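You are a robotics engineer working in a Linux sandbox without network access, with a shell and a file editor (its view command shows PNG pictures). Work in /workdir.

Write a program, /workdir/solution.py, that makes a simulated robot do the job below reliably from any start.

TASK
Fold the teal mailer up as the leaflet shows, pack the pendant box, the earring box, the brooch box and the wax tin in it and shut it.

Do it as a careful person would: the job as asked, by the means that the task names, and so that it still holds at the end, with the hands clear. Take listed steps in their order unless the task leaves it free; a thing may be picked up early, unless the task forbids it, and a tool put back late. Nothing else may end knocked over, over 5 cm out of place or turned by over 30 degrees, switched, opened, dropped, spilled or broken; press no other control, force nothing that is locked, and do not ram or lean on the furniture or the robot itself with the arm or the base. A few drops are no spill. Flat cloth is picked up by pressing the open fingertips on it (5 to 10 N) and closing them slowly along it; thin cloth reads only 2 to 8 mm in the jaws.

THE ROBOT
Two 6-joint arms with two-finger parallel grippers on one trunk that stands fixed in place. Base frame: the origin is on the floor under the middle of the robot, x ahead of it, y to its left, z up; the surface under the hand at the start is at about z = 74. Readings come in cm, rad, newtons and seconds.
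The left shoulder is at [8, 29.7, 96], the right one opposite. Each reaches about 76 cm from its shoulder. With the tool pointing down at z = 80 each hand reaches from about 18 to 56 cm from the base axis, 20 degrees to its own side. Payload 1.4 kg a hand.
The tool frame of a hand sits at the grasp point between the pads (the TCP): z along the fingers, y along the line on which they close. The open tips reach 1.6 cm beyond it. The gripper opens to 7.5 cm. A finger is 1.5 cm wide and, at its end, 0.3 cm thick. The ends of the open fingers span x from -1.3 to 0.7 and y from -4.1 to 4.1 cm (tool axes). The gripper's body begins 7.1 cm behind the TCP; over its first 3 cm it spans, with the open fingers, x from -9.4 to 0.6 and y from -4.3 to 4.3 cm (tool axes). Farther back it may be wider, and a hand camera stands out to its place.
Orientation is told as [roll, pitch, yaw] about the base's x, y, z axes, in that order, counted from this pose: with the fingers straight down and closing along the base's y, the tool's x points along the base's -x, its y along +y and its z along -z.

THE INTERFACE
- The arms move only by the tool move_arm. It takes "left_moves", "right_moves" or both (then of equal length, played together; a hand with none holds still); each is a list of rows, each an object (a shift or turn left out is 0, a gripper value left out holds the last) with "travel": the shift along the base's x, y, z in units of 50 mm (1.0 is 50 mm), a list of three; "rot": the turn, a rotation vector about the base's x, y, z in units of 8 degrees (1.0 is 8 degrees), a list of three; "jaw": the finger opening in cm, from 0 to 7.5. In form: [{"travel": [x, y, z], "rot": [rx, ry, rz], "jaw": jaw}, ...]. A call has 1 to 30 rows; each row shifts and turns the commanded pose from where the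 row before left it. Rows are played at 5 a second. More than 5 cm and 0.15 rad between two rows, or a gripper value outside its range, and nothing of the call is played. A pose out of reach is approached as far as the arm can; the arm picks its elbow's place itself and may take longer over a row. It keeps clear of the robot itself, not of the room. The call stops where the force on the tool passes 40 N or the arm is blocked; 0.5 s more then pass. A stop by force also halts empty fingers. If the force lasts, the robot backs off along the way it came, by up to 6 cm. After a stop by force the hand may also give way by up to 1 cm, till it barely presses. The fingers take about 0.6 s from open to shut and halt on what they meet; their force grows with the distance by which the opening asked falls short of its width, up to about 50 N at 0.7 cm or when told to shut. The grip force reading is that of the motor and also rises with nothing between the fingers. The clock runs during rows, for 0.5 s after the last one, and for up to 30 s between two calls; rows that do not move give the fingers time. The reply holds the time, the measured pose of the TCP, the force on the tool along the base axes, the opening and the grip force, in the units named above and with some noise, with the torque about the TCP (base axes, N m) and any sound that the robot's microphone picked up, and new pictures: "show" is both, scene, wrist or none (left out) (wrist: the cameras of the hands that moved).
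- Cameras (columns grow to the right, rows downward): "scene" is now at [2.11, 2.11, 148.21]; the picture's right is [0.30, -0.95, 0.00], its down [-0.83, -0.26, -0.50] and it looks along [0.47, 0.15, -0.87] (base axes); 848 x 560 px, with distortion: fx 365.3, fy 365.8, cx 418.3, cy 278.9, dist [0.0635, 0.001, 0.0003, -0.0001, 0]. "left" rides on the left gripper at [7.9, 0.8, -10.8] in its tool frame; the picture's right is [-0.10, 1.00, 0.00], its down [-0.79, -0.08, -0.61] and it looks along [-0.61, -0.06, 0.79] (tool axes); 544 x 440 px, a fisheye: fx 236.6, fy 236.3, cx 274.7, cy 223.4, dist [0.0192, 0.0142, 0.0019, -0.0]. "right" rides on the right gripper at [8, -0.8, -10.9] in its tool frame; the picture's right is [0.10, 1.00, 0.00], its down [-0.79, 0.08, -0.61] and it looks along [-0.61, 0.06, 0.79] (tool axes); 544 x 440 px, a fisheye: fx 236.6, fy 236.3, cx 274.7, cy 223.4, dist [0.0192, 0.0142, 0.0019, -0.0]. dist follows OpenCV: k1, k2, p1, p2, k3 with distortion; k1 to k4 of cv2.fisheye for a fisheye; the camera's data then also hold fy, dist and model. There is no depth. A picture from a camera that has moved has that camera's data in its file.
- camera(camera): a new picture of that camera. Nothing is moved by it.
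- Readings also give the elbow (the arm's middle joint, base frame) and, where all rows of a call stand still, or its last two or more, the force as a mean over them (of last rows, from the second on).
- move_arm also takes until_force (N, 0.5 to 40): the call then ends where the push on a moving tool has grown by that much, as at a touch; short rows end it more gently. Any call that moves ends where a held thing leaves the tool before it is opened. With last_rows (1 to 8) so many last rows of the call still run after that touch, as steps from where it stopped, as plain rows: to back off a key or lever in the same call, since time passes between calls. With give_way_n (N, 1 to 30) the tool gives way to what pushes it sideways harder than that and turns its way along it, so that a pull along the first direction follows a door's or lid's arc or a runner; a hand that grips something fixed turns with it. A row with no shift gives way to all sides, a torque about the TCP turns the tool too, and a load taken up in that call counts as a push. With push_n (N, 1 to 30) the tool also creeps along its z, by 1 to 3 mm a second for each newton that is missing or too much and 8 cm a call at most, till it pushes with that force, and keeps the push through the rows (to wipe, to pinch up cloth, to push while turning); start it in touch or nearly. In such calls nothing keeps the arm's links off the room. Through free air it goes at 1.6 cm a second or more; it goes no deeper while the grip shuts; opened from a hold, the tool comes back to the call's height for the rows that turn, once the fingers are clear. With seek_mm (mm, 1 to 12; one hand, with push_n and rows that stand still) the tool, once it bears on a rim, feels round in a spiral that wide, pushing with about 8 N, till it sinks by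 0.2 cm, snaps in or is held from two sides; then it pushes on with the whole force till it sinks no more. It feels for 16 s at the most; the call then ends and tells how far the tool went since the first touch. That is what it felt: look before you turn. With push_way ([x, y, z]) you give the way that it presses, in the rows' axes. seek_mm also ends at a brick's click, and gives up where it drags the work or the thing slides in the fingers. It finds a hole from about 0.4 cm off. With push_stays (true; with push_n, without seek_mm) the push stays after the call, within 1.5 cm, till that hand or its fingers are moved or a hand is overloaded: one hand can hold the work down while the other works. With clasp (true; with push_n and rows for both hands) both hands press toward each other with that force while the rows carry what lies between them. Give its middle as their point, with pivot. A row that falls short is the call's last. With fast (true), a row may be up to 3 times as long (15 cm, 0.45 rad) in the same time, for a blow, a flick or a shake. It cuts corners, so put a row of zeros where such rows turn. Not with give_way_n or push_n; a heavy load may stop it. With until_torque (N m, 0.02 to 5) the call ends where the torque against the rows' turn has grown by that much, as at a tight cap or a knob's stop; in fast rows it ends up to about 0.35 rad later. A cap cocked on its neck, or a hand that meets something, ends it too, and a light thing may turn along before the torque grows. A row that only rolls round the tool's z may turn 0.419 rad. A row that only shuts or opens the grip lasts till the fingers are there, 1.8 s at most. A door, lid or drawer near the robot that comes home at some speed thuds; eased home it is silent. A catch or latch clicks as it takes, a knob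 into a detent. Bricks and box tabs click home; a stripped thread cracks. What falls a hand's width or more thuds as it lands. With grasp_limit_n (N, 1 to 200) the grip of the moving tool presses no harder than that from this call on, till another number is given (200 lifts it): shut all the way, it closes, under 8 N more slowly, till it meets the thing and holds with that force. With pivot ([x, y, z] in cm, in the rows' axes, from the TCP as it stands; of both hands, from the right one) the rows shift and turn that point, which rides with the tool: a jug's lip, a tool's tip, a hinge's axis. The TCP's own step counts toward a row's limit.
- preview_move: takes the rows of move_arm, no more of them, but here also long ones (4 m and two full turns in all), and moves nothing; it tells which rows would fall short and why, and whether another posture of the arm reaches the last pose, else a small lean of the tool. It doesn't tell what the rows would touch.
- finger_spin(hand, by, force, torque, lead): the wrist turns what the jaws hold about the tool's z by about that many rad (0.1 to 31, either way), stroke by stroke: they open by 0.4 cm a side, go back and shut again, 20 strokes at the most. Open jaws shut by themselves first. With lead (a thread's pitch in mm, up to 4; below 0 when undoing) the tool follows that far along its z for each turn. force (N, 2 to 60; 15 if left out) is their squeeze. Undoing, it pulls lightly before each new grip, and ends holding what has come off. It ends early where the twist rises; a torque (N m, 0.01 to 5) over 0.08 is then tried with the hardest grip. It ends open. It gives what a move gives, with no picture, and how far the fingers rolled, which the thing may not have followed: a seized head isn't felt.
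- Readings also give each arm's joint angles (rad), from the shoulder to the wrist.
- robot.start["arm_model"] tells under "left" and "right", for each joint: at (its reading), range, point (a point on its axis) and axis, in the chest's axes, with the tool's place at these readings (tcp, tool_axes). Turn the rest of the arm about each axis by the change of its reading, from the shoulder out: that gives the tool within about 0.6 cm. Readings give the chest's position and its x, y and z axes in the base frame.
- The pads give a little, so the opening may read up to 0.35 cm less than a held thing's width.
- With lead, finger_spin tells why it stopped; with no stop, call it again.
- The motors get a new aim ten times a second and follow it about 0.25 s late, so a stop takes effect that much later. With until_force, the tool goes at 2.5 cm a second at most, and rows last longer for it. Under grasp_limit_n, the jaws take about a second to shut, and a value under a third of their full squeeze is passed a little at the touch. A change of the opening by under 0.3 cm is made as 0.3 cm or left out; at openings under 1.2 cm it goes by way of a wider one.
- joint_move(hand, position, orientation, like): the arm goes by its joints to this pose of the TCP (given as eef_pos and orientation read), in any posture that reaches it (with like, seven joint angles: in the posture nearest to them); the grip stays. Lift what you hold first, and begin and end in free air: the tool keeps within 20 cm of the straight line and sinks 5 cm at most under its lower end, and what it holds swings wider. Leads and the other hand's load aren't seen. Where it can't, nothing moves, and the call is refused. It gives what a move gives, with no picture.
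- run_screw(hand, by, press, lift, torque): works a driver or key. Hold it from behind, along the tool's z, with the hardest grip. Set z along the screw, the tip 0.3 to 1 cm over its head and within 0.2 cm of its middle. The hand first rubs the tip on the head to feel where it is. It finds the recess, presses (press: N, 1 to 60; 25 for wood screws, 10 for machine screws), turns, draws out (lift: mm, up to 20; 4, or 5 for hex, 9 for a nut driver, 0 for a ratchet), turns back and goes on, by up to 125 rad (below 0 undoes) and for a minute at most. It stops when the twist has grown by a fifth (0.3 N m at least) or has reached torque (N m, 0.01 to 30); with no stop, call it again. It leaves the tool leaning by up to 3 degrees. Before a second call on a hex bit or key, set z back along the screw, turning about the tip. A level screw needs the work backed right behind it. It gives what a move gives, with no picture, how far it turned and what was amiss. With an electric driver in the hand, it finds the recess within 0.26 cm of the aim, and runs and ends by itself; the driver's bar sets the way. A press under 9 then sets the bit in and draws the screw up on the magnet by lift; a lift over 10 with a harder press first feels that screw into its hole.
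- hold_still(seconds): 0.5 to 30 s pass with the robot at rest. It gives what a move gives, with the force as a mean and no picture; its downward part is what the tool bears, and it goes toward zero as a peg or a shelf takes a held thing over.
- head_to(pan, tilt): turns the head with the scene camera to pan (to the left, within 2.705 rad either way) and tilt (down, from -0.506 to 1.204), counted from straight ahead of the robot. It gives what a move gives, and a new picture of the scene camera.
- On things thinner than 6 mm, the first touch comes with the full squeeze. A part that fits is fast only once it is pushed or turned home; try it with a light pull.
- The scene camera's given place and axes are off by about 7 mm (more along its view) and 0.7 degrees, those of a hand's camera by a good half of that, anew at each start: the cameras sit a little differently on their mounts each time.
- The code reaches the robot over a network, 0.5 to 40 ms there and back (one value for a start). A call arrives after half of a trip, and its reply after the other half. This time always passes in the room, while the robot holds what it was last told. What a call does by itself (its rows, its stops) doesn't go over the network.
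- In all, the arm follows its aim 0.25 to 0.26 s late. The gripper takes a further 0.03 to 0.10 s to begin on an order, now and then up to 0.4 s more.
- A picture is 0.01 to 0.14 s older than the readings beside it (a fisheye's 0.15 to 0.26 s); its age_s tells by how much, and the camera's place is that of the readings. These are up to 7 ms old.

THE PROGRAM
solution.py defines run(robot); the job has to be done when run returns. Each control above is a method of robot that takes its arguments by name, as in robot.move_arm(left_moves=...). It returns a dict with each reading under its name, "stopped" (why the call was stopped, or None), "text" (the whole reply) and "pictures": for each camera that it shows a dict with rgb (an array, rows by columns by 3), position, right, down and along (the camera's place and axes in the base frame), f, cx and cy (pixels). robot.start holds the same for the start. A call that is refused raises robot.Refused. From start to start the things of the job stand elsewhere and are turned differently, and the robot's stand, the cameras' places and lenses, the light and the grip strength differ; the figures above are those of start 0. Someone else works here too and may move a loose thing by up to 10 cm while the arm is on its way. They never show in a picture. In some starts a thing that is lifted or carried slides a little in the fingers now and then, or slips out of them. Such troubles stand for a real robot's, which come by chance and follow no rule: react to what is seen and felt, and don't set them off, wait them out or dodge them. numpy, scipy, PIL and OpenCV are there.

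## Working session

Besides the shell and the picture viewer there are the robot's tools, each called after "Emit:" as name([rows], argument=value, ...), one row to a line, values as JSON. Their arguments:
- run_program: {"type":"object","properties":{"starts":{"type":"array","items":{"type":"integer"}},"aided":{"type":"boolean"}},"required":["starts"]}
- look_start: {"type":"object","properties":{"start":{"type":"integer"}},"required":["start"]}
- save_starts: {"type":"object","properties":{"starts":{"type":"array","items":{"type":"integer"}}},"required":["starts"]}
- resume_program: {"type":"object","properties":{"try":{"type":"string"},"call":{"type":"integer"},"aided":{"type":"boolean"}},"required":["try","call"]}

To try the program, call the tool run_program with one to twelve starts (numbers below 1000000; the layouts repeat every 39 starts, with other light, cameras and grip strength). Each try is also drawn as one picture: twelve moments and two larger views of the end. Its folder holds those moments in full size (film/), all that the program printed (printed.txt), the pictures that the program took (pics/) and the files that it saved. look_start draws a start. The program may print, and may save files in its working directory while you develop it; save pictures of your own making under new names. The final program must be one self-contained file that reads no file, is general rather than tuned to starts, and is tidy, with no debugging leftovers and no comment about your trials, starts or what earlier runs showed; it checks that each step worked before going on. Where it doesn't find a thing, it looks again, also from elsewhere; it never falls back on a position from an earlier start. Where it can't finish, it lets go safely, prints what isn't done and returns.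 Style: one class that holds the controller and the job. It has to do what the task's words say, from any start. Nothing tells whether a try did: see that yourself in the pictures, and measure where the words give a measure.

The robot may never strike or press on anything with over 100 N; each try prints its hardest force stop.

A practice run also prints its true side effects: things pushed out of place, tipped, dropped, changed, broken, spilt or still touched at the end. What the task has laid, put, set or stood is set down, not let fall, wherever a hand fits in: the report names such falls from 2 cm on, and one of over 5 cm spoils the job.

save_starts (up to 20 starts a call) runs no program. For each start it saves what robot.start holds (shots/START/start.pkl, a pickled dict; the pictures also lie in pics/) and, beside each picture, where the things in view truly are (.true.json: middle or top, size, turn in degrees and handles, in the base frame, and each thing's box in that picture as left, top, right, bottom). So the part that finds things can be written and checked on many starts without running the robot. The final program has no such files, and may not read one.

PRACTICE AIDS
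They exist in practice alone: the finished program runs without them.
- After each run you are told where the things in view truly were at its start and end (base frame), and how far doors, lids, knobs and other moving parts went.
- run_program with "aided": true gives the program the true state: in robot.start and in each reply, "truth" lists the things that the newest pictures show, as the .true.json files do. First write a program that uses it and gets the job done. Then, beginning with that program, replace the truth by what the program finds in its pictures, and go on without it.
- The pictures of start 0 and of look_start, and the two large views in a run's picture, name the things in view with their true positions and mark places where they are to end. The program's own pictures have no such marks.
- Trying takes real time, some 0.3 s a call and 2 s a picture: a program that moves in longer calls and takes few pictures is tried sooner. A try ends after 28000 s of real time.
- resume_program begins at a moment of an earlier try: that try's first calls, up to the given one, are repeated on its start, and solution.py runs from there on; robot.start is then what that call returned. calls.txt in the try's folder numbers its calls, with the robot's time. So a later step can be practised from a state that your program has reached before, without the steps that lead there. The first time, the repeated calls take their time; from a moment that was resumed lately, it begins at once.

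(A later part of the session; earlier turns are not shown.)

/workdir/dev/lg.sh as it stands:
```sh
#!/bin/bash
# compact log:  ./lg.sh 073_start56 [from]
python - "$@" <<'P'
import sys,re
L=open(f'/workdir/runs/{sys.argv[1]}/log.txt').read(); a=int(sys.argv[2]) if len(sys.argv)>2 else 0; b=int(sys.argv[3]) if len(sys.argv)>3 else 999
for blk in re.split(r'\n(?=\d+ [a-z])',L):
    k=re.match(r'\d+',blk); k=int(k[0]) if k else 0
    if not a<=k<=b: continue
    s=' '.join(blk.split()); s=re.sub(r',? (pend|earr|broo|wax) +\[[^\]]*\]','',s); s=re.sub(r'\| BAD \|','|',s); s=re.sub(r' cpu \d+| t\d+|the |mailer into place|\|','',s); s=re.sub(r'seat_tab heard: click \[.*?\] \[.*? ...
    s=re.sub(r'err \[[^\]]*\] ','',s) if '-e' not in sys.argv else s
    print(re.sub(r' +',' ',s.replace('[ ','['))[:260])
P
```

```bash
cd /workdir/dev; cat p7_pack.py p8_shut.py p9_main.py
```

```text
    # ---- moving the things ----

    @staticmethod
    def span(name, turn):
        """A thing's width between jaws that head that far off its long side."""
        length, width, _ = THINGS[name]
        return length if abs(sin(turn)) > 0.7 else width

    @staticmethod
    def clasp(spot, grip, height, jaw=None):
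        """The pose with the jaws across a thing at a spot, with that thing so far off the table.

        A grip is the hand's heading from the thing's long side, its pitch, and how far the fingertips stay before the middle.
        """
        turn, pitch, before = grip
        rot, origin = frame(np.add(spot, [0, 0, turn]))
        axes = rot @ lean(0, pitch)
        return origin + rot @ [-before, 0, height + 0.4] - axes @ lowest(axes), axes, jaw, FREE

    def can_grip(self, hand, name, spot, grip, bend=0.55):
        obstacles = np.vstack([self.obstacles(name), self.raised(self.place)])
        return all(self.can_reach(hand, self.clasp(spot, grip, height, self.span(name, grip[0]) + 2), obstacles, 0.6, bend)
                   for height in (0, 3))

    def packing_grip(self, name, spot):
        """The hand and the grip with which a thing can go from a spot straight into its slot, or None."""
        hand = 'left' if spot[1] > 0 else 'right'
        for turn in np.array([0, -30, 30]) - spot[2] if name == 'wax tin' else (90, -90):
            grip = (turn, *SLOTS[name][2:])
            if cos(spot[2] + turn) > 0.5 and self.can_grip(hand, name, spot, grip):
                return hand, grip
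        return None

    def elbow_room(self):
        """The outline of the table's part that the mailer and the hands still need."""
        goal = self.goal()
        way = wrap(goal - self.place)
        points = [card_points(self.angles, self.place + k * way) for k in np.linspace(0, 1, 6)]
        wide = 18 if all(map(self.stands, SIDE)) else 23
        points += [grid(x + np.array([-8, 8]), y + np.array([-wide, wide])).reshape(-1, 3) for x, y, _ in (goal, BENCH)]
        return cv2.convexHull(np.vstack(points)[:, :2].astype(np.float32))

    def is_ready(self, name, spot, room, margin=3.0):
        """Whether a thing at a spot is out of the way, and handy for packing."""
        return (spot[0] < 55 and cv2.pointPolygonTest(room, tuple(map(float, spot[:2])), True) < -margin
                and self.packing_grip(name, spot) is not None)

    def free_spots(self, name, hand):
        """Spots on the hand's side where a thing would be ready, and would leave the others so; the handiest first."""
        room, was = self.elbow_room(), self.things[name]
        others = [other for other, spot in self.things.items() if other != name and self.is_ready(other, spot, room)]
        best = (BENCH[0] + 2.5 * SLOTS[name][0], 31)
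        for x, y in sorted(product(range(28, 54, 2), range(27, 47, 2)), key=lambda point: np.hypot(*np.subtract(point, best))):
            spot = np.array([x, y * SIDE[hand], 90.0])
            if x > self.table[0] + 4.5 and all(np.hypot(*(spot - at)[:2]) > 8.5 for other, at in self.things.items() if other != name):
                self.things[name] = spot
                fits = self.is_ready(name, spot, room, 5) and all(self.is_ready(other, self.things[other], room) for other in others)
                self.things[name] = was
                if fits:
                    yield spot

    def pick(self, hand, name, grip):
        """Looks at a thing from close by, takes it and lifts it a little."""
        was, width = self.things[name], self.span(name, grip[0])
        over = self.above(hand, *self.clasp(was, grip, 0)[:2], 8)[0]
        self.travel(hand, (*over[:2], min(7.5, width + 2.2), FREE), 8)
        self.wait(0.5)
        spot = self.find_thing(self.snap(hand), name, was, 3)
        if spot is None or np.hypot(*(spot - was)[:2]) > 1.5:
            if not self.is_doubted(was, 1):
                self.doubted.append(was)
                raise Trouble(f'the {name} is not where it was')
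            spot = was.copy()
        spot[2] = was[2] if name == 'wax tin' else was[2] + (spot[2] - was[2] + 45) % 90 - 45
        self.follow(hand, [self.clasp(spot, grip, 3)], 1.5)
        self.follow(hand, [self.clasp(spot, grip, 0)], 0.8)
        self.follow(hand, [self.clasp(spot, grip, 0, 0)] * 6, grasp_limit_n=18)
        if abs(self.reading[f'{hand}_finger_gap'] - width) > 0.7:
            raise Trouble(f'the jaws missed the {name}')
        self.load = hand, self.clasp(spot, grip, 0)
        self.follow(hand, [self.clasp(spot, grip, 3.3)])

    def set_down(self, hand, name, spot, grip, floor=0.0):
        self.follow(hand, [self.clasp(spot, grip, floor - 0.05)], 0.8)
        self.load, self.things[name] = None, spot
        jaw = self.reading[f'{hand}_finger_gap'] + 0.9
        self.follow(hand, [self.clasp(spot, grip, floor, jaw)] * 3 + [self.clasp(spot, grip, 3)], 1.2, grasp_limit_n=200)

    def is_open(self, start, goal):
        """Whether a thing can be carried low from one spot to another, past the mailer's walls."""
        walls = self.raised(self.place)
        gaps = cKDTree(walls[walls[:, 2] > TABLE + 2, :2]).query(np.linspace(start, goal, 20)[:, :2])[0]
        return gaps.min() > min(gaps[0], 7) - 0.3

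    def ways_aside(self, name):
        """Hands and grips that can take a thing to a spot where it is ready for packing, and those spots."""
        spot = self.things[name]
        for hand in sorted(SIDE, key=lambda hand: -SIDE[hand] * spot[1]):
            away = spot[:2] - self.arm[hand]['point'][0][:2]
            ahead = np.degrees(np.arctan2(away[1], away[0])) - spot[2]
            turns = (ahead + np.array([0, -30, 30, -60, 60, -90, 90]) if name == 'wax tin'
                     else sorted((0, 90, 180, 270), key=lambda turn: -cos(turn - ahead)))
            short = 0.3 if name == 'wax tin' else 1.2       # a round thing is squeezed out of jaws that stay short of its middle
            choices = product(((0.9, 0), (0.7, 0.75 * short), (0.5, short), (0.33, short)), (0, -10, 10, -20, 20), turns, (20, 30, 10, 38, 0, 44, 48, 51, -15, -30))
            grips = list(islice((grip for (bend, before), twist, turn, pitch in choices
                                 if self.can_grip(hand, name, spot, grip := (turn + twist, pitch, before), bend)), 6))
            goals = islice((goal for goal in self.free_spots(name, hand) if self.is_open(spot, goal)), 6)
            for goal, grip, swing in product(goals, grips, (0, -35, 35, 180, 145, 215)):
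                goal = np.r_[goal[:2], swing - grip[0] if name == 'wax tin' else swing + 90]
                if (abs(wrap(goal[2] - spot[2])) < 140 and abs(wrap(goal[2] + grip[0])) < 95
                        and self.packing_grip(name, goal) and self.can_grip(hand, name, goal, grip)):
                    yield name, hand, grip, goal

    def set_aside(self, name, hand, grip, goal):
        self.pick(hand, name, grip)
        self.follow(hand, [self.clasp(goal, grip, 3.3)], 2)
        self.set_down(hand, name, goal, grip)

    def pack(self, name):
        """Carries a thing over the side wall and sets it down in its slot."""
        if not self.packing_grip(name, self.things[name]):
            raise Trouble(f'no hand gets at the {name}')
        hand, grip = self.packing_grip(name, self.things[name])
        self.pick(hand, name, grip)
        u, v = SLOTS[name][:2]
        rot, origin = frame(self.place)
        gate, over, slot = (np.r_[(origin + rot @ [*point, 0])[:2], self.place[2] - grip[0]]
                            for point in ((-3, 20 * SIDE[hand]), (u - 0.6, v), (u, v)))
        self.follow(hand, [self.clasp(at, grip, height) for at, height in ((gate, 3.3), (gate, 8), (over, 8), (slot, 4))], 2)
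        self.set_down(hand, name, slot, grip, CARD)
        self.follow(hand, [self.clasp(over, grip, 7), self.clasp(gate, grip, 7)], 2)

    # ---- shutting ----

    def fold_wing(self, hand):
        """Folds a wing of the lid far in, so that it will enter the side wall. A low push spares the lid's own crease."""
        def pressed(angle, force=(0, 0, 0), reach=3.1):
            along, across = np.array([0, cos(angle), sin(angle)]), np.array([0, -sin(angle), cos(angle)])
            late = np.interp(angle, [30, 120], [0, 1])
            return (rot @ ([14 + 0.9 * late, 7.72, 0.15] + reach * along - 0.3 * across) + shift,
                    lean(55 - 5 * late, 10 + 14 * late, 75 - 20 * late), 0, force)

        rot, shift = fold(self.angles)['lid']
        self.hold_side(OTHER[hand])
        self.reach(hand, *pressed(-15, reach=7.5)[:3], 9)
        self.sweep(hand, pressed, [-25, 0], step=0.8)
        push = np.zeros(3)
        for angle in (15, 28, 40, 50, 62, 76, 92, 110):     # the soft wrist falls behind, and has to catch up as it goes
            self.stroke(hand, [pressed(angle, push)], 0.8)
            push = np.clip(push + 2.5 * (pressed(angle)[0] - self.where(hand)), -6, 6)
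        self.stroke(hand, [pressed(130, push / 2), pressed(155, [1, -0.6, 0])], 0.8)
        self.wait(5)
        self.sweep(hand, pressed, [120, 100, 65])
        self.angles[f'{hand} wing'] = 85
        self.stroke(hand, [(pressed(65)[0] + [0, 5, 1], pressed(65)[1])], 2)

    def bend_tuck(self, hand):
        """Clamps the tuck flap and turns it forward on the upright lid."""
        def clamped(angle, jaw=0, down=0, spare=1.7, lid=0):
            along = np.array([-sin(lid), 0, cos(lid)])
            point = [5.15, 1, 5.46] + 9.96 * along + spare * np.array([-sin(angle), 0, cos(angle)])
            return point, ry(-angle) @ lean(30, 0, -90), jaw, -down * along

        lid = self.angles['lid'] + self.angles['back'] - 90
        self.press_ridge(OTHER[hand], -2.6, 47)
        self.reach(hand, *clamped(lid + 10, 5, 0, 6.5, lid)[:3], 22)
        self.stroke(hand, [clamped(lid + 5, 5, lid=lid)], 1.2)
        self.stroke(hand, [clamped(lid + 5, lid=lid)] * 6, grasp_limit_n=25)
        self.sweep(hand, lambda angle: clamped(angle, 0, 3, lid=-angle / 20), [20, 40, 60, 80])
        self.wait(4)
        self.sweep(hand, clamped, [65, 48])
        self.stroke(hand, [clamped(48, 3)] * 3 + [clamped(48, 3, 0, 6.5)], 1.5, grasp_limit_n=200)
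        self.angles['tuck'] = 45

    def close_lid(self, hand):
        """Pinches the corner between the lid and the tuck flap, and brings the flap in behind the front wall.

        A blunt corner would slip out of the jaws and take the mailer with it, so they squeeze it to a sharp one.
        """
        def cornered(lid, pitch, depth=2.0, gap=2.6, down=0):
            along, across = np.array([-sin(lid), 0, cos(lid)]), np.array([-cos(lid), 0, -sin(lid)])
            point = [5.15, 2, 5.46] + (9.96 - depth) * along - 0.15 * across
            return self.to_base(hand, point, ry(-pitch) @ lean(30, 0, -90), gap, [0, 0, -down], [0.7, gap / 2, 1.6])

        self.press_ridge(OTHER[hand], -2.6, 47)
        self.travel(hand, cornered(0, 5, -4.5), 22)
        for depth in (-2, -1, 0, 1, 2):
            self.follow(hand, [cornered(0, 3, depth, down=np.interp(depth, [-2, 0], [0, 2.5]))], 0.6)
        self.follow(hand, [cornered(3, 3, gap=2.1, down=3)] * 3)
        self.park(OTHER[hand])
        for lid in (15, 30, 45, 58, 65, 72):
            self.angles.update(lid=lid, tuck=90)
            self.follow(hand, [cornered(lid, 0.8 * lid, gap=2.1, down=2)], 0.7)
        for stop in ((73, 50, 1.8, 2.5), (74, 35, 1.6, 2.8), (75, 15, 1.6, 3.2), (76, 15, 1.6, 5)):
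            self.follow(hand, [cornered(*stop, down=1.5)], 0.7)
        for lid, down in ((82, 2), (90, 3), (92, 6)):
            self.angles['lid'] = lid
            self.follow(hand, [cornered(lid, 12, 1.6, 5, down)], 0.5)
        self.wait(30)

    def press_lid(self, hand):
        """Holds the lid down until its crease has settled, since only friction keeps it shut."""
        def pressing(lid, down):
            point = [5.15 - 8.3 * sin(lid) + 0.15 * cos(lid), 1, 5.46 + 8.3 * cos(lid) + 0.15 * sin(lid)]
            return point, lean(20, 10, -90), 0, [0, 0, -down]

        self.reach(hand, *pressing(self.angles['lid'] - 15, 0)[:3], 12)
        self.stroke(hand, [pressing(85, 1), pressing(91, 5)], 0.5)
        self.angles.update(lid=90, tuck=90)
        self.wait(30)

    # ---- the job ----

    def steps(self):
        """The steps in their order: what is to be done, whether it is, how often it may be tried, and how."""
        angles = self.angles
        if not self.packed:
            yield 'find the things', len(self.things) == len(THINGS), 6, self.search
            room = self.elbow_room()
            astray = [name for name, spot in self.things.items() if not (self.inside(spot) or self.is_ready(name, spot, room))]
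            move = next((move for name in astray for move in self.ways_aside(name)), None)
            yield 'lay the things ready', move is None, 16, lambda: self.set_aside(*move)
        if angles['front'] < 60:
            yield 'push the mailer into place', self.lies_well(), 60, self.shove
        lifter = max(SIDE, key=self.lid_room(self.place).get)
        if angles['back'] < 12:
            lifter = self.prised or lifter
            prised = angles[f'{lifter} wing'] > 8 and self.tries['prise up a wing'] > self.tries['lift the lid']
            yield 'prise up a wing', prised, 8, lambda: self.prise(lifter)
        start = max(0, angles['back'] - 14)
        yield 'lift the lid', angles['back'] > 30, 5, lambda: self.raise_back(lifter, start, 86, 44)
        yield 'raise the back wall', angles['back'] > 62, 4, lambda: self.raise_back(lifter, start, 154, 78)
        yield 'raise the front wall', angles['front'] > 62, 5, lambda: self.raise_front('left')
        if angles['lid'] < 25:
            yield 'draw the mailer into place', self.lies_well(), 25, self.drag
        for hand, wall in product(SIDE, ('back', 'front')):
            ear = f'{hand} {wall} ear'
            yield f'fold the {ear} in', self.stands(hand) or angles[ear] > 68, 4, lambda: self.fold_ear(hand, wall)
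        for hand in self.prised, OTHER[self.prised]:    # once the back wall is upright, the bent wing is in its side's way
            yield f'lift the {hand} wall', angles[f'{hand} outer'] > 27, 4, lambda: self.lift_side(hand)
            yield f'crease the {hand} wall', angles[f'{hand} top'] + angles[f'{hand} inner'] > 40, 4, lambda: self.crease_side(hand)
            yield f'roll the {hand} wall in', self.stands(hand), 4, lambda: self.roll_side(hand)
            yield f'press the {hand} tab home', hand in self.pressed, 4, lambda: self.press_ridge(hand)
        self.boxed = True
        if not self.packed:
            for name in SLOTS:
                yield f'pack the {name}', self.inside(self.things[name]), 5, lambda: self.pack(name)
            self.packed = True
        if angles['lid'] < 25:
            for hand in SIDE:
                yield f'fold the {hand} wing in', angles[f'{hand} wing'] > 75, 5, lambda: self.fold_wing(hand)
            yield 'bend the tuck flap', angles['tuck'] > 35, 4, lambda: self.bend_tuck('left')
        yield 'shut the lid', angles['lid'] > 65, 4, lambda: self.close_lid('left')
        yield 'press the lid down', angles['back'] + angles['lid'] > 177, 4, lambda: self.press_lid('left')

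    def withdraw(self):
        """Puts back what is still carried, lets go and parks the hands."""
        for _ in range(3):
            try:
                if self.load:
                    self.travel(*self.load, 7)
                    self.load = None
                for hand in self.mover, OTHER[self.mover]:
                    self.park(hand)
                return
            except Trouble:
                continue
        raise Trouble('the hands cannot get clear')

    def set_up(self):
        """Finds the flat mailer, the flaws of the arms and the cameras, and the free part of the table."""
        for pan, tilt in ((0, 1.05), (0, 1.05), (0.25, 0.95), (-0.25, 0.95)):
            self.reading = self.robot.head_to(pan=pan, tilt=tilt)
            self.withdraw()
            if self.calibrate():
                self.survey(self.snap())
                return self.look()
        raise Trouble('it is not in sight')

    def attempt(self, what, action):
        """Tries a step once, and looks at what has come of it."""
        self.round = self.tries[what]
        self.tries[what] += 1
        try:
            action()
        except Trouble as trouble:
            print(f'While trying to {what}: {trouble}.')
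        self.withdraw()
        self.look()

    def run(self):
        what = 'find the flat mailer'
        try:
            if self.table is None:
                self.set_up()
            while step := next((step for step in self.steps() if not step[1]), None):
                what, _, limit, action = step
                if self.tries[what] >= limit:
                    raise Trouble(f'{limit} tries have failed')
                self.attempt(what, action)
        except Trouble as trouble:
            print(f'Not done: {what}, and all that follows it ({trouble}).')
            with suppress(Trouble):
                self.withdraw()
        else:
            print('The mailer is folded, packed and shut.')


def run(robot):
    Job(robot).run()
```

Emit:
run_program(starts=[78,91,74,100], aided=true)

```text
start 78: the program ran to its end; ended at 1037 s after 483 calls; force stops 2, the hardest at 43 N; side effects: none; picture: runs/085_start78/film.png
truly, at the start (base frame, cm): teal mailer middle [36.8, 8.3, 74.1], turned -95.0 degrees; pendant box middle [53.7, 33.1, 74.9], turned 94.0 degrees; teal mailer inside top [37.2, 8.2, 74.3], turned -95.0 degrees; earring box middle [40.8, -16.1, 74.9], turned -132.0 degrees; brooch box middle [50.2, -15.8, 74.9], turned 177.0 degrees; wax tin middle [46.0, 35.4, 74.8], turned 90.0 degrees; teal mailer left inner wall middle [38.2, 25.6, 74.1], turned to -0.0 degrees (shut 90.0, open 0.0); teal mailer left wall top middle [38.0, 22.7, 74.1], turned to -0.0 degrees (shut 90.0, open 0.0); teal mailer left outer wall middle [37.8, 19.7, 74.1], turned to -0.0 degrees (shut 90.0, open 0.0); teal mailer left front ear middle [30.1, 19.6, 74.1], turned to -0.0 degrees (shut 90.0, open 0.0); teal mailer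 right front ear middle [28.3, -1.8, 74.1], turned to -0.0 degrees (shut 90.0, open 0.0); teal mailer right wall top middle [35.7, -6.2, 74.1], turned to -0.0 degrees (shut 90.0, open 0.0); teal mailer right inner wall middle [35.4, -9.0, 74.1], turned to -0.0 degrees (shut 90.0, open 0.0); teal mailer right outer wall middle [35.9, -3.2, 74.1], turned to -0.0 degrees (shut 90.0, open 0.0); teal mailer left back ear middle [45.3, 18.3, 74.1], turned to 0.0 degrees (shut 90.0, open 0.0); teal mailer front wall middle [29.1, 8.9, 74.1], turned to 0.0 degrees (shut 90.0, open 0.0)
truly, at the end (base frame, cm): teal mailer middle [42.7, 0.2, 74.1], turned -91.0 degrees; pendant box middle [53.7, 33.1, 74.9], turned 94.0 degrees; teal mailer inside top [43.1, 0.2, 74.3], turned -91.0 degrees; earring box middle [47.7, -30.6, 74.9], turned -91.0 degrees; brooch box middle [37.8, -30.9, 74.9], turned 89.0 degrees; wax tin middle [46.0, 35.4, 74.8], turned 90.0 degrees; teal mailer right inner wall middle [42.3, -17.2, 74.3], turned to 1.1 degrees (shut 90.0, open 0.0); teal mailer left wall top middle [43.0, 12.2, 78.7], turned to 47.7 degrees (shut 90.0, open 0.0); teal mailer left inner wall middle [42.9, 9.7, 79.7], turned to 65.0 degrees (shut 90.0, open 0.0); teal mailer right wall top middle [42.3, -14.3, 74.2], turned to 1.0 degrees (shut 90.0, open 0.0); teal mailer left front ear middle [38.9, 9.2, 77.3], turned to 79.5 degrees (shut 90.0, open 0.0); teal mailer right front ear middle [38.4, -9.0, 77.2], turned to 69.4 degrees (shut 90.0, open 0.0); teal mailer left outer wall middle [42.9, 10.7, 76.3], turned to 52.0 degrees (shut 90.0, open 0.0); teal mailer left lid wing middle [49.4, 9.6, 84.4], turned to 6.1 degrees (shut 90.0, open 0.0); teal mailer right outer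 wall middle [42.4, -11.3, 74.2], turned to 0.6 degrees (shut 90.0, open 0.0); teal mailer right lid wing middle [49.2, -9.6, 84.4], turned to 0.0 degrees (shut 90.0, open 0.0)
truly, parts that move: teal mailer left inner wall turns from 90 (shut) to 0 (open) degrees: -0 at the start, -0 to 122.6 on the way, 65 at the end; teal mailer left wall top turns from 90 (shut) to 0 (open) degrees: -0 at the start, -0.1 to 95.2 on the way, 47.7 at the end; teal mailer left outer wall turns from 90 (shut) to 0 (open) degrees: -0 at the start, -0 to 90.8 on the way, 52 at the end; teal mailer left front ear turns from 90 (shut) to 0 (open) degrees: -0 at the start, -0.5 to 139.2 on the way, 79.5 at the end; teal mailer right front ear turns from 90 (shut) to 0 (open) degrees: -0 at the start, -0.5 to 132 on the way, 69.4 at the end; teal mailer right wall top turns from 90 (shut) to 0 (open) degrees: -0 at the start, -0 to 1.1 on the way, 1 at the end; teal mailer right inner wall turns from 90 (shut) to 0 (open) degrees: -0 at the start, -0.1 to 1.1 on the way, 1.1 at the end; teal mailer right outer wall turns from 90 (shut) to 0 (open) degrees: -0 at the start, -0 to 11.8 on the way, 0.6 at the end
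While trying to raise the front wall: a move was cut short (stopped in row 15 (right hand): the force on the tool passed its limit at 40 N (the readings are from after the stop); the commanded pose is now the measured one).
While trying to fold the left front ear in: a move was cut short (stopped in row 5 (left hand): the force on the tool passed its limit at 43 N (the readings are from after the stop); the commanded pose is now the measured one).
Not done: roll the left wall in, and all that follows it (4 tries have failed).

start 91: the program ran to its end; ended at 1249 s after 559 calls; force stops 1, the hardest at 47 N; side effects: none; picture: runs/085_start91/film.png
truly, at the start (base frame, cm): teal mailer middle [41.5, -19.7, 74.1], turned -92.0 degrees; pendant box middle [54.9, 13.6, 74.9], turned 2.0 degrees; teal mailer inside top [41.9, -19.7, 74.3], turned -92.0 degrees; earring box middle [55.8, -37.3, 74.9], turned 83.0 degrees; brooch box middle [61.3, -41.0, 74.9], turned -88.0 degrees; wax tin middle [52.5, 2.1, 74.8], turned -57.0 degrees; teal mailer right front ear middle [33.5, -30.1, 74.1], turned to -0.0 degrees (shut 90.0, open 0.0); teal mailer right outer wall middle [41.1, -31.2, 74.1], turned to -0.0 degrees (shut 90.0, open 0.0); teal mailer right wall top middle [41.0, -34.2, 74.1], turned to -0.0 degrees (shut 90.0, open 0.0); teal mailer right inner wall middle [40.9, -37.1, 74.1], turned to -0.0 degrees (shut 90.0, open 0.0); teal mailer front wall middle [33.7, -19.4, 74.1], turned to 0.0 degrees (shut 90.0, open 0.0); teal mailer right back ear middle [48.8, -30.6, 74.1], turned to 0.0 degrees (shut 90.0, open 0.0); teal mailer back wall middle [49.3, -19.9, 74.1], turned to -0.0 degrees (shut 90.0, open 0.0); teal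 mailer left front ear middle [34.2, -8.7, 74.1], turned to -0.0 degrees (shut 90.0, open 0.0); teal mailer right lid wing middle [56.7, -29.8, 74.1], turned to 0.0 degrees (shut 90.0, open 0.0); teal mailer left outer wall middle [41.9, -8.2, 74.1], turned to -0.0 degrees (shut 90.0, open 0.0)
truly, at the end (base frame, cm): teal mailer middle [41.4, 0.2, 74.1], turned -90.0 degrees; pendant box middle [47.5, 31.2, 74.9], turned 90.0 degrees; teal mailer inside top [41.8, 0.2, 74.3], turned -90.0 degrees; earring box middle [51.0, -42.6, 74.9], turned 90.0 degrees; brooch box middle [31.1, -42.5, 74.9], turned -136.0 degrees; wax tin middle [37.8, 31.0, 74.8], turned -26.0 degrees; teal mailer right inner wall middle [41.4, -17.2, 74.3], turned to 1.0 degrees (shut 90.0, open 0.0); teal mailer left wall top middle [41.4, 13.0, 78.1], turned to 31.4 degrees (shut 90.0, open 0.0); teal mailer left inner wall middle [41.4, 11.0, 79.8], turned to 73.8 degrees (shut 90.0, open 0.0); teal mailer right wall top middle [41.4, -14.3, 74.2], turned to 0.9 degrees (shut 90.0, open 0.0); teal mailer right front ear middle [37.4, -9.2, 77.2], turned to 66.0 degrees (shut 90.0, open 0.0); teal mailer left front ear middle [37.5, 9.3, 77.2], turned to 75.1 degrees (shut 90.0, open 0.0); teal mailer left outer wall middle [41.4, 11.0, 76.0], turned to 42.5 degrees (shut 90.0, open 0.0); teal mailer right outer wall middle [41.4, -11.3, 74.2], turned to 0.5 degrees (shut 90.0, open 0.0); teal mailer left lid wing middle [48.5, 9.8, 84.3], turned to 13.8 degrees (shut 90.0, open 0.0); teal mailer right lid wing middle [48.9, -9.4, 84.2], turned to 0.1 degrees (shut 90.0, open 0.0)
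truly, parts that move: teal mailer right front ear turns from 90 (shut) to 0 (open) degrees: -0 at the start, -0 to 137.9 on the way, 66 at the end; teal mailer right outer wall turns from 90 (shut) to 0 (open) degrees: -0 at the start, -0 to 10.9 on the way, 0.5 at the end; teal mailer right wall top turns from 90 (shut) to 0 (open) degrees: -0 at the start, -0 to 1.1 on the way, 0.9 at the end; teal mailer right inner wall turns from 90 (shut) to 0 (open) degrees: -0 at the start, -0 to 1.1 on the way, 1 at the end; teal mailer front wall turns from 90 (shut) to 0 (open) degrees: 0 at the start, -0.1 to 127.3 on the way, 72.3 at the end; teal mailer right back ear turns from 90 (shut) to 0 (open) degrees: 0 at the start, -7.9 to 137 on the way, 81.2 at the end; teal mailer back wall turns from 90 (shut) to 0 (open) degrees: -0 at the start, -0.1 to 89.3 on the way, 77.3 at the end; teal mailer left front ear turns from 90 (shut) to 0 (open) degrees: -0 at the start, -0 to 135 on the way, 75.1 at the end
While trying to lay the things ready: the jaws missed the brooch box.
While trying to fold the right front ear in: a move was cut short (stopped in row 5 (right hand): the force on the tool passed its limit at 47 N (the readings are from after the stop); the commanded pose is now the measured one).
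Not done: fold the right front ear in, and all that follows it (4 tries have failed).

start 74: the program ran to its end; ended at 1334 s after 625 calls; force stops 0; side effects: none; picture: runs/085_start74/film.png
truly, at the start (base frame, cm): teal mailer middle [35.2, 3.8, 74.1], turned -108.0 degrees; pendant box middle [49.5, 28.7, 74.9], turned 18.0 degrees; teal mailer inside top [35.5, 3.6, 74.3], turned -108.0 degrees; earring box middle [34.7, -21.3, 74.9], turned -48.0 degrees; brooch box middle [47.5, -21.9, 74.9], turned 139.0 degrees; wax tin middle [51.8, 20.8, 74.8], turned 22.0 degrees; teal mailer right outer wall middle [31.6, -7.2, 74.1], turned to -0.0 degrees (shut 90.0, open 0.0); teal mailer right wall top middle [30.7, -10.0, 74.1], turned to -0.0 degrees (shut 90.0, open 0.0); teal mailer left front ear middle [31.1, 16.3, 74.1], turned to -0.0 degrees (shut 90.0, open 0.0); teal mailer right inner wall middle [29.9, -12.8, 74.1], turned to -0.0 degrees (shut 90.0, open 0.0); teal mailer right back ear middle [39.2, -8.8, 74.1], turned to 0.0 degrees (shut 90.0, open 0.0); teal mailer front wall middle [27.8, 6.1, 74.1], turned to 0.0 degrees (shut 90.0, open 0.0); teal mailer left outer wall middle [38.7, 14.7, 74.1], turned to -0.0 degrees (shut 90.0, open 0.0); teal mailer right front ear middle [24.6, -4.1, 74.1], turned to -0.0 degrees (shut 90.0, open 0.0); teal mailer left wall top middle [39.6, 17.6, 74.1], turned to -0.0 degrees (shut 90.0, open 0.0); teal mailer left inner wall middle [40.5, 20.3, 74.1], turned to -0.0 degrees (shut 90.0, open 0.0)
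truly, at the end (base frame, cm): teal mailer left wall top middle [41.1, 9.0, 79.5], turned to 89.9 degrees (shut 90.0, open 0.0); teal mailer right wall top middle [41.4, -8.0, 79.4], turned to 93.6 degrees (shut 90.0, open 0.0); teal mailer left outer wall middle [41.1, 9.3, 76.8], turned to 89.5 degrees (shut 90.0, open 0.0); teal mailer right outer wall middle [41.4, -8.4, 76.8], turned to 89.5 degrees (shut 90.0, open 0.0); teal mailer left inner wall middle [41.1, 8.6, 76.9], turned to 89.3 degrees (shut 90.0, open 0.0); teal mailer right inner wall middle [41.4, -7.7, 76.8], turned to 85.6 degrees (shut 90.0, open 0.0); teal mailer right lid wing middle [41.4, -7.3, 77.3], turned to 88.8 degrees (shut 90.0, open 0.0); teal mailer front wall middle [36.0, 0.4, 76.8], turned to 89.1 degrees (shut 90.0, open 0.0); teal mailer lid middle [41.3, 0.5, 79.2], turned to 91.3 degrees (shut 90.0, open 0.0); teal mailer back wall middle [46.3, 0.6, 76.8], turned to 91.3 degrees (shut 90.0, open 0.0)
truly, parts that move: teal mailer right outer wall turns from 90 (shut) to 0 (open) degrees: -0 at the start, -0 to 90.4 on the way, 89.5 at the end; teal mailer right wall top turns from 90 (shut) to 0 (open) degrees: -0 at the start, -0 to 99.3 on the way, 93.6 at the end; teal mailer left front ear turns from 90 (shut) to 0 (open) degrees: -0 at the start, -9.8 to 137 on the way, 89.4 at the end; teal mailer right inner wall turns from 90 (shut) to 0 (open) degrees: -0 at the start, -0 to 109.5 on the way, 85.6 at the end; teal mailer right back ear turns from 90 (shut) to 0 (open) degrees: 0 at the start, -7.7 to 135.6 on the way, 89.4 at the end; teal mailer front wall turns from 90 (shut) to 0 (open) degrees: 0 at the start, -0.1 to 139.4 on the way, 89.1 at the end; teal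 mailer left outer wall turns from 90 (shut) to 0 (open) degrees: -0 at the start, -0 to 90.5 on the way, 89.5 at the end; teal mailer right front ear turns from 90 (shut) to 0 (open) degrees: -0 at the start, -9.8 to 136.9 on the way, 89.4 at the end
While trying to lay the things ready: a move was cut short (stopped in row 9 (right hand): the held thing left the tool; the commanded pose is now the measured one).
While trying to lay the things ready: a move was cut short (stopped in row 4 (right hand): the held thing left the tool; the commanded pose is now the measured one).
While trying to lay the things ready: a move was cut short (stopped in row 9 (left hand): the held thing left the tool; the commanded pose is now the measured one).
While trying to shut the lid: the right hand cannot reach [38. -7. 81.].
The mailer is folded, packed and shut.

start 100: the program ran to its end; ended at 1312 s after 614 calls; force stops 0; side effects: none; picture: runs/085_start100/film.png
truly, at the start (base frame, cm): teal mailer middle [30.1, -8.2, 74.1], turned -119.0 degrees; pendant box middle [59.4, 13.1, 74.9], turned -78.0 degrees; teal mailer inside top [30.4, -8.4, 74.3], turned -119.0 degrees; earring box middle [30.3, -30.0, 74.9], turned -106.0 degrees; brooch box middle [46.1, -34.0, 74.9], turned 160.0 degrees; wax tin middle [45.9, 13.2, 74.8], turned -96.0 degrees; teal mailer right back ear middle [31.7, -21.3, 74.1], turned to 0.0 degrees (shut 90.0, open 0.0); teal mailer right lid wing middle [39.1, -24.1, 74.1], turned to 0.0 degrees (shut 90.0, open 0.0); teal mailer right outer wall middle [24.6, -18.4, 74.1], turned to -0.0 degrees (shut 90.0, open 0.0); teal mailer right wall top middle [23.2, -21.0, 74.1], turned to -0.0 degrees (shut 90.0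, open 0.0); teal mailer right inner wall middle [21.8, -23.5, 74.1], turned to -0.0 degrees (shut 90.0, open 0.0); teal mailer back wall middle [37.0, -12.0, 74.1], turned to -0.0 degrees (shut 90.0, open 0.0); teal mailer lid middle [43.7, -15.6, 74.1], turned to -0.0 degrees (shut 90.0, open 0.0); teal mailer right front ear middle [18.2, -14.0, 74.1], turned to -0.0 degrees (shut 90.0, open 0.0); teal mailer tuck flap middle [50.1, -19.1, 74.1], turned to -0.0 degrees (shut 90.0, open 0.0); teal mailer front wall middle [23.3, -4.5, 74.1], turned to 0.0 degrees (shut 90.0, open 0.0)
truly, at the end (base frame, cm): teal mailer left wall top middle [42.4, 9.9, 79.4], turned to 91.2 degrees (shut 90.0, open 0.0); teal mailer left outer wall middle [42.4, 10.2, 76.8], turned to 89.5 degrees (shut 90.0, open 0.0); teal mailer right wall top middle [42.1, -7.2, 79.4], turned to 93.5 degrees (shut 90.0, open 0.0); teal mailer left inner wall middle [42.4, 9.5, 76.9], turned to 88.0 degrees (shut 90.0, open 0.0); teal mailer left lid wing middle [42.4, 9.1, 77.3], turned to 88.8 degrees (shut 90.0, open 0.0); teal mailer right outer wall middle [42.0, -7.5, 76.8], turned to 89.5 degrees (shut 90.0, open 0.0); teal mailer right inner wall middle [42.1, -6.8, 76.8], turned to 85.7 degrees (shut 90.0, open 0.0); teal mailer right lid wing middle [42.1, -6.4, 77.3], turned to 88.8 degrees (shut 90.0, open 0.0); teal mailer front wall middle [37.0, 1.5, 76.8], turned to 89.0 degrees (shut 90.0, open 0.0); teal mailer lid middle [42.3, 1.4, 79.2], turned to 91.2 degrees (shut 90.0, open 0.0); teal mailer back wall middle [47.3, 1.3, 76.8], turned to 91.4 degrees (shut 90.0, open 0.0)
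truly, parts that move: teal mailer right back ear turns from 90 (shut) to 0 (open) degrees: 0 at the start, -6.7 to 139.4 on the way, 89.4 at the end; teal mailer right lid wing turns from 90 (shut) to 0 (open) degrees: 0 at the start, 0 to 147 on the way, 88.8 at the end; teal mailer right outer wall turns from 90 (shut) to 0 (open) degrees: -0 at the start, -0 to 90.5 on the way, 89.5 at the end; teal mailer right wall top turns from 90 (shut) to 0 (open) degrees: -0 at the start, -0 to 99.3 on the way, 93.5 at the end; teal mailer right inner wall turns from 90 (shut) to 0 (open) degrees: -0 at the start, -0 to 108.5 on the way, 85.7 at the end; teal mailer back wall turns from 90 (shut) to 0 (open) degrees: -0 at the start, -0.1 to 91.5 on the way, 91.4 at the end; teal mailer lid turns from 90 (shut) to 0 (open) degrees: -0 at the start, -5.4 to 91.2 on the way, 91.2 at the end; teal mailer right front ear turns from 90 (shut) to 0 (open) degrees: -0 at the start, -1.5 to 137.3 on the way, 89.4 at the end
The mailer is folded, packed and shut.
```

```bash
cd /workdir/dev; ./lg.sh 085_start78; echo; ./lg.sh 085_start91
```

```text
[54] P[36.9 8.1 -4.2] fit 0.010
1 lay things ready wrist brooch box was [50.7 -16. 177.3] got [50.4 -16. -2.1] true [50.3 -16. 177.5] [70] P[37. 8.1 -4.3] fit 0.010
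2 lay things ready #1 wrist earring box was [41.2 -16.3 46.8] got [41. -16.4 49.8] true [40.9 -16.3 -131.5] [85] P[37. 8.1 -4.3] fit 0.010
3 push [92] P[33.1 2.5 14.4] fit 0.007
4 push #1 [99] P[34.7 0.9 -0.2] fit 0.007
5 prise up a wing [114] P[34.9 0.8 0.1] Lwing=14? fit 0.008
6 lift lid [128] P[34.9 0.8 0.4] back=41? Lwing=18 fit 0.014
7 raise back wall [143] P[34.9 0.9 0.5] back=82? lid=4? fit 0.015
8 push #2 [150] P[40.8 -0.2 -2. ] back=76? lid=6? fit 0.020
9 raise front wall [168] P[42.1 -0.1 -13.9] front=29 back=71? lid=3? fit 0.020
10 push #3 [175] P[40.7 -0.5 -3.8] fit 0.021
11 raise front wall #1 [181] sweep stopped in row 15 (right hand): force on tool passed its limit at 40 N (readings are from after stop); commanded pose is now m [-0.4, 0.6, 1.0] [-1.4, -1.3, 3.9] TROUBLE a move was cut short (stopped in row 15 (right hand): f
12 draw [196] P[41.4 0.2 -1.3] fit 0.026
13 fold left back ear in [210] P[41.6 0.5 -1.6] LbackE=77 fit 0.027
14 fold left front ear in [215] sweep stopped in row 5 (left hand): force on tool passed its limit at 43 N (readings are from after stop); commanded pose is now mea [-1.5, 3.6, 8.2] [-0.7, -0.1, 1.2] TROUBLE a move was cut short (stopped in row 5 (left hand): 
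15 fold left front ear in #1 [235] P[41.8 0.8 -1.6] front=65? LfrontE=81 fit 0.026
16 fold right back ear in [249] P[41.8 0.8 -1.6] back=74? RbackE=79? fit 0.026
17 fold right front ear in [263] P[41.8 0.8 -1.5] RfrontE=76 fit 0.027
18 lift left wall [279] P[41.8 0.6 -1.3] Louter=49 BAD Linner 8/1 fit 0.030
19 crease left wall [298] P[41.8 0.7 -1.1] Louter=39 Ltop=54 BAD Ltop 46/54, Linner 11/1 fit 0.029
20 roll left wall in [342] P[41.9 0.7 -2.4] front=68? back=82? RfrontE=73 Louter=52 Ltop=49 Linner=65 Lwing=6 BAD Ltop 26/49, Linner 89/65 fit 0.027
21 roll left wall in #1 [386] P[42.6 0.7 -3.3] LbackE=72? BAD Ltop 68/48, Linner 45/65 fit 0.027
22 roll left wall in #2 [430] P[43. 0.8 -4.5] LbackE=78? BAD Ltop 67/48, Linner 45/65 fit 0.028
23 draw #1 [439] P[42.4 0. 0. ] LbackE=74? BAD Ltop 63/48, Linner 50/65 fit 0.029
24 roll left wall in #3 [483] P[43. 0.1 -1. ] RfrontE=69 LbackE=80? BAD Ltop 70/48, Linner 43/65 fit 0.029

[54] P[42.3 -19.8 -1.6] fit 0.011
1 lay things ready wrist wax tin was [53.3 2.1 31.1] got [53.2 2.3 -42.1] true [53.3 2. -56.7] [70] P[42.3 -19.8 -1.7] fit 0.011
2 lay things ready #1 wrist earring box was [56.7 -37.6 80.3] got [56.8 -37.5 84. ] true [56.6 -37.4 83.3] [85] P[42.3 -19.8 -1.6] fit 0.011
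3 lay things ready #2 wrist brooch box was [62.3 -41.3 92. ] got [62.4 -41.5 92.7] true [62.1 -41.1 -87.7] TROUBLE jaws missed brooch box set_aside:1358 > pick:1322 [97] P[42.3 -19.8 -1.6] fit 0.011
4 lay things ready #3 wrist brooch box was [65.2 -49.6 92.3] got [65.4 -49.8 95.2] true [65. -49.4 -85.7] [112] P[42.3 -19.8 -1.6] fit 0.012
5 lay things ready #4 wrist pendant box was [55.7 13.7 2.8] got [55.4 13.8 1.7] true [55.7 13.5 2.3] [127] P[42.3 -19.8 -1.6] fit 0.011
6 push [134] P[40.4 -11.1 -0.2] fit 0.010
7 push #1 [141] P[38.4 -2.3 1.5] fit 0.009
8 prise up a wing [154] P[38.6 -2.1 1.5] Lwing=14? fit 0.009
9 lift lid [168] P[38.3 -2. 3.2] back=40? fit 0.014
10 raise back wall [183] P[38.2 -1.8 3.7] back=78? lid=3? fit 0.013
11 push #2 [190] P[41.2 -1.1 3.2] fit 0.014
12 raise front wall [208] P[43.6 -0.9 -11.8] front=22 back=67? fit 0.014
13 push #3 [215] P[43.1 -1. -8.1] fit 0.017
14 push #4 [222] P[42.8 -1.1 -5.8] fit 0.016
15 raise front wall #1 [240] P[43.7 -1. -9.4] front=72? fit 0.022
16 draw [249] P[42. -0. -0.] fit 0.020
17 fold left back ear in [263] P[42.1 0.2 -0. ] LbackE=77? fit 0.022
18 fold left front ear in [277] P[42.1 0.3 -0.1] front=69? LfrontE=78 fit 0.021
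19 fold right back ear in [291] P[42.1 0.2 -0. ] back=70? lid=0? RbackE=80? fit 0.022
20 fold right front ear in [305] P[42.1 0.2 -0.1] RfrontE=80 fit 0.021
21 lift left wall [321] P[41.9 0. -0.2] Louter=48 BAD Linner 10/1 fit 0.023
22 crease left wall [340] P[41.9 0.1 0. ] Louter=37 Ltop=4 Linner=46 BAD Ltop 38/4, Linner 14/46 fit 0.023
23 roll left wall in [384] P[42.8 0.6 -1.2] front=72? back=79? RfrontE=68 RbackE=64? Louter=52 Ltop=34 Linner=72 BAD LfrontE 84/78, Ltop 79/34, Linner 25/72 fit 0.020
24 fold right back ear in #1 [398] P[42.8 0.9 -0.7] back=76? LfrontE=73 RbackE=82? Louter=42 BAD Ltop 77/32, Linner 32/72 fit 0.023
25 fold right front ear in #1 [412] P[42.7 1.2 -0.6] RfrontE=80 BAD Ltop 75/34, Linner 36/72 fit 0.024
26 roll left wall in #1 [424] seat_tab stopped in row 3 (left hand): held thing left tool; commanded pose is now measured one [0.7, 1.0, 0.4] [0.0, -0.6, 0.7] [457] P[43.6 1.4 -1.3] back=79? LfrontE=78 RfrontE=65 RbackE=70? Louter=52 BAD LbackE 90/78 fit 0.022
27 draw #1 [466] P[42.6 0.2 -0.1] LbackE=81? fit 0.022
28 fold right front ear in #2 [471] sweep stopped in row 5 (right hand): force on tool passed its limit at 47 N (readings are from after stop); commanded pose is now me [-0.6, 0.1, 1.2] [1.0, -0.1, 1.5] TROUBLE a move was cut short (stopped in row 5 (right han
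29 fold right front ear in #3 [491] P[42.7 1.1 1.2] RfrontE=82 BAD Ltop 41/33 fit 0.023
30 roll left wall in #2 [503] seat_tab stopped in row 3 (left hand): held thing left tool; commanded pose is now measured one [-0.4, 0.8, 1.0] [-0.4, 0.3, 1.3] [536] P[43.4 1.4 -0. ] front=73? RfrontE=71 RbackE=67? Louter=52 BAD Ltop 18/34, Linner 90/74 fit 0.
31 fold right back ear in #2 [550] P[43.4 1.6 0.3] back=76? LfrontE=75 RfrontE=66 RbackE=82? Louter=42 BAD Ltop 20/31, Linner 90/74 fit 0.025
32 draw #2 [559] P[42.2 0.2 -0. ] BAD Ltop 20/31, Linner 89/74 fit 0.022
```

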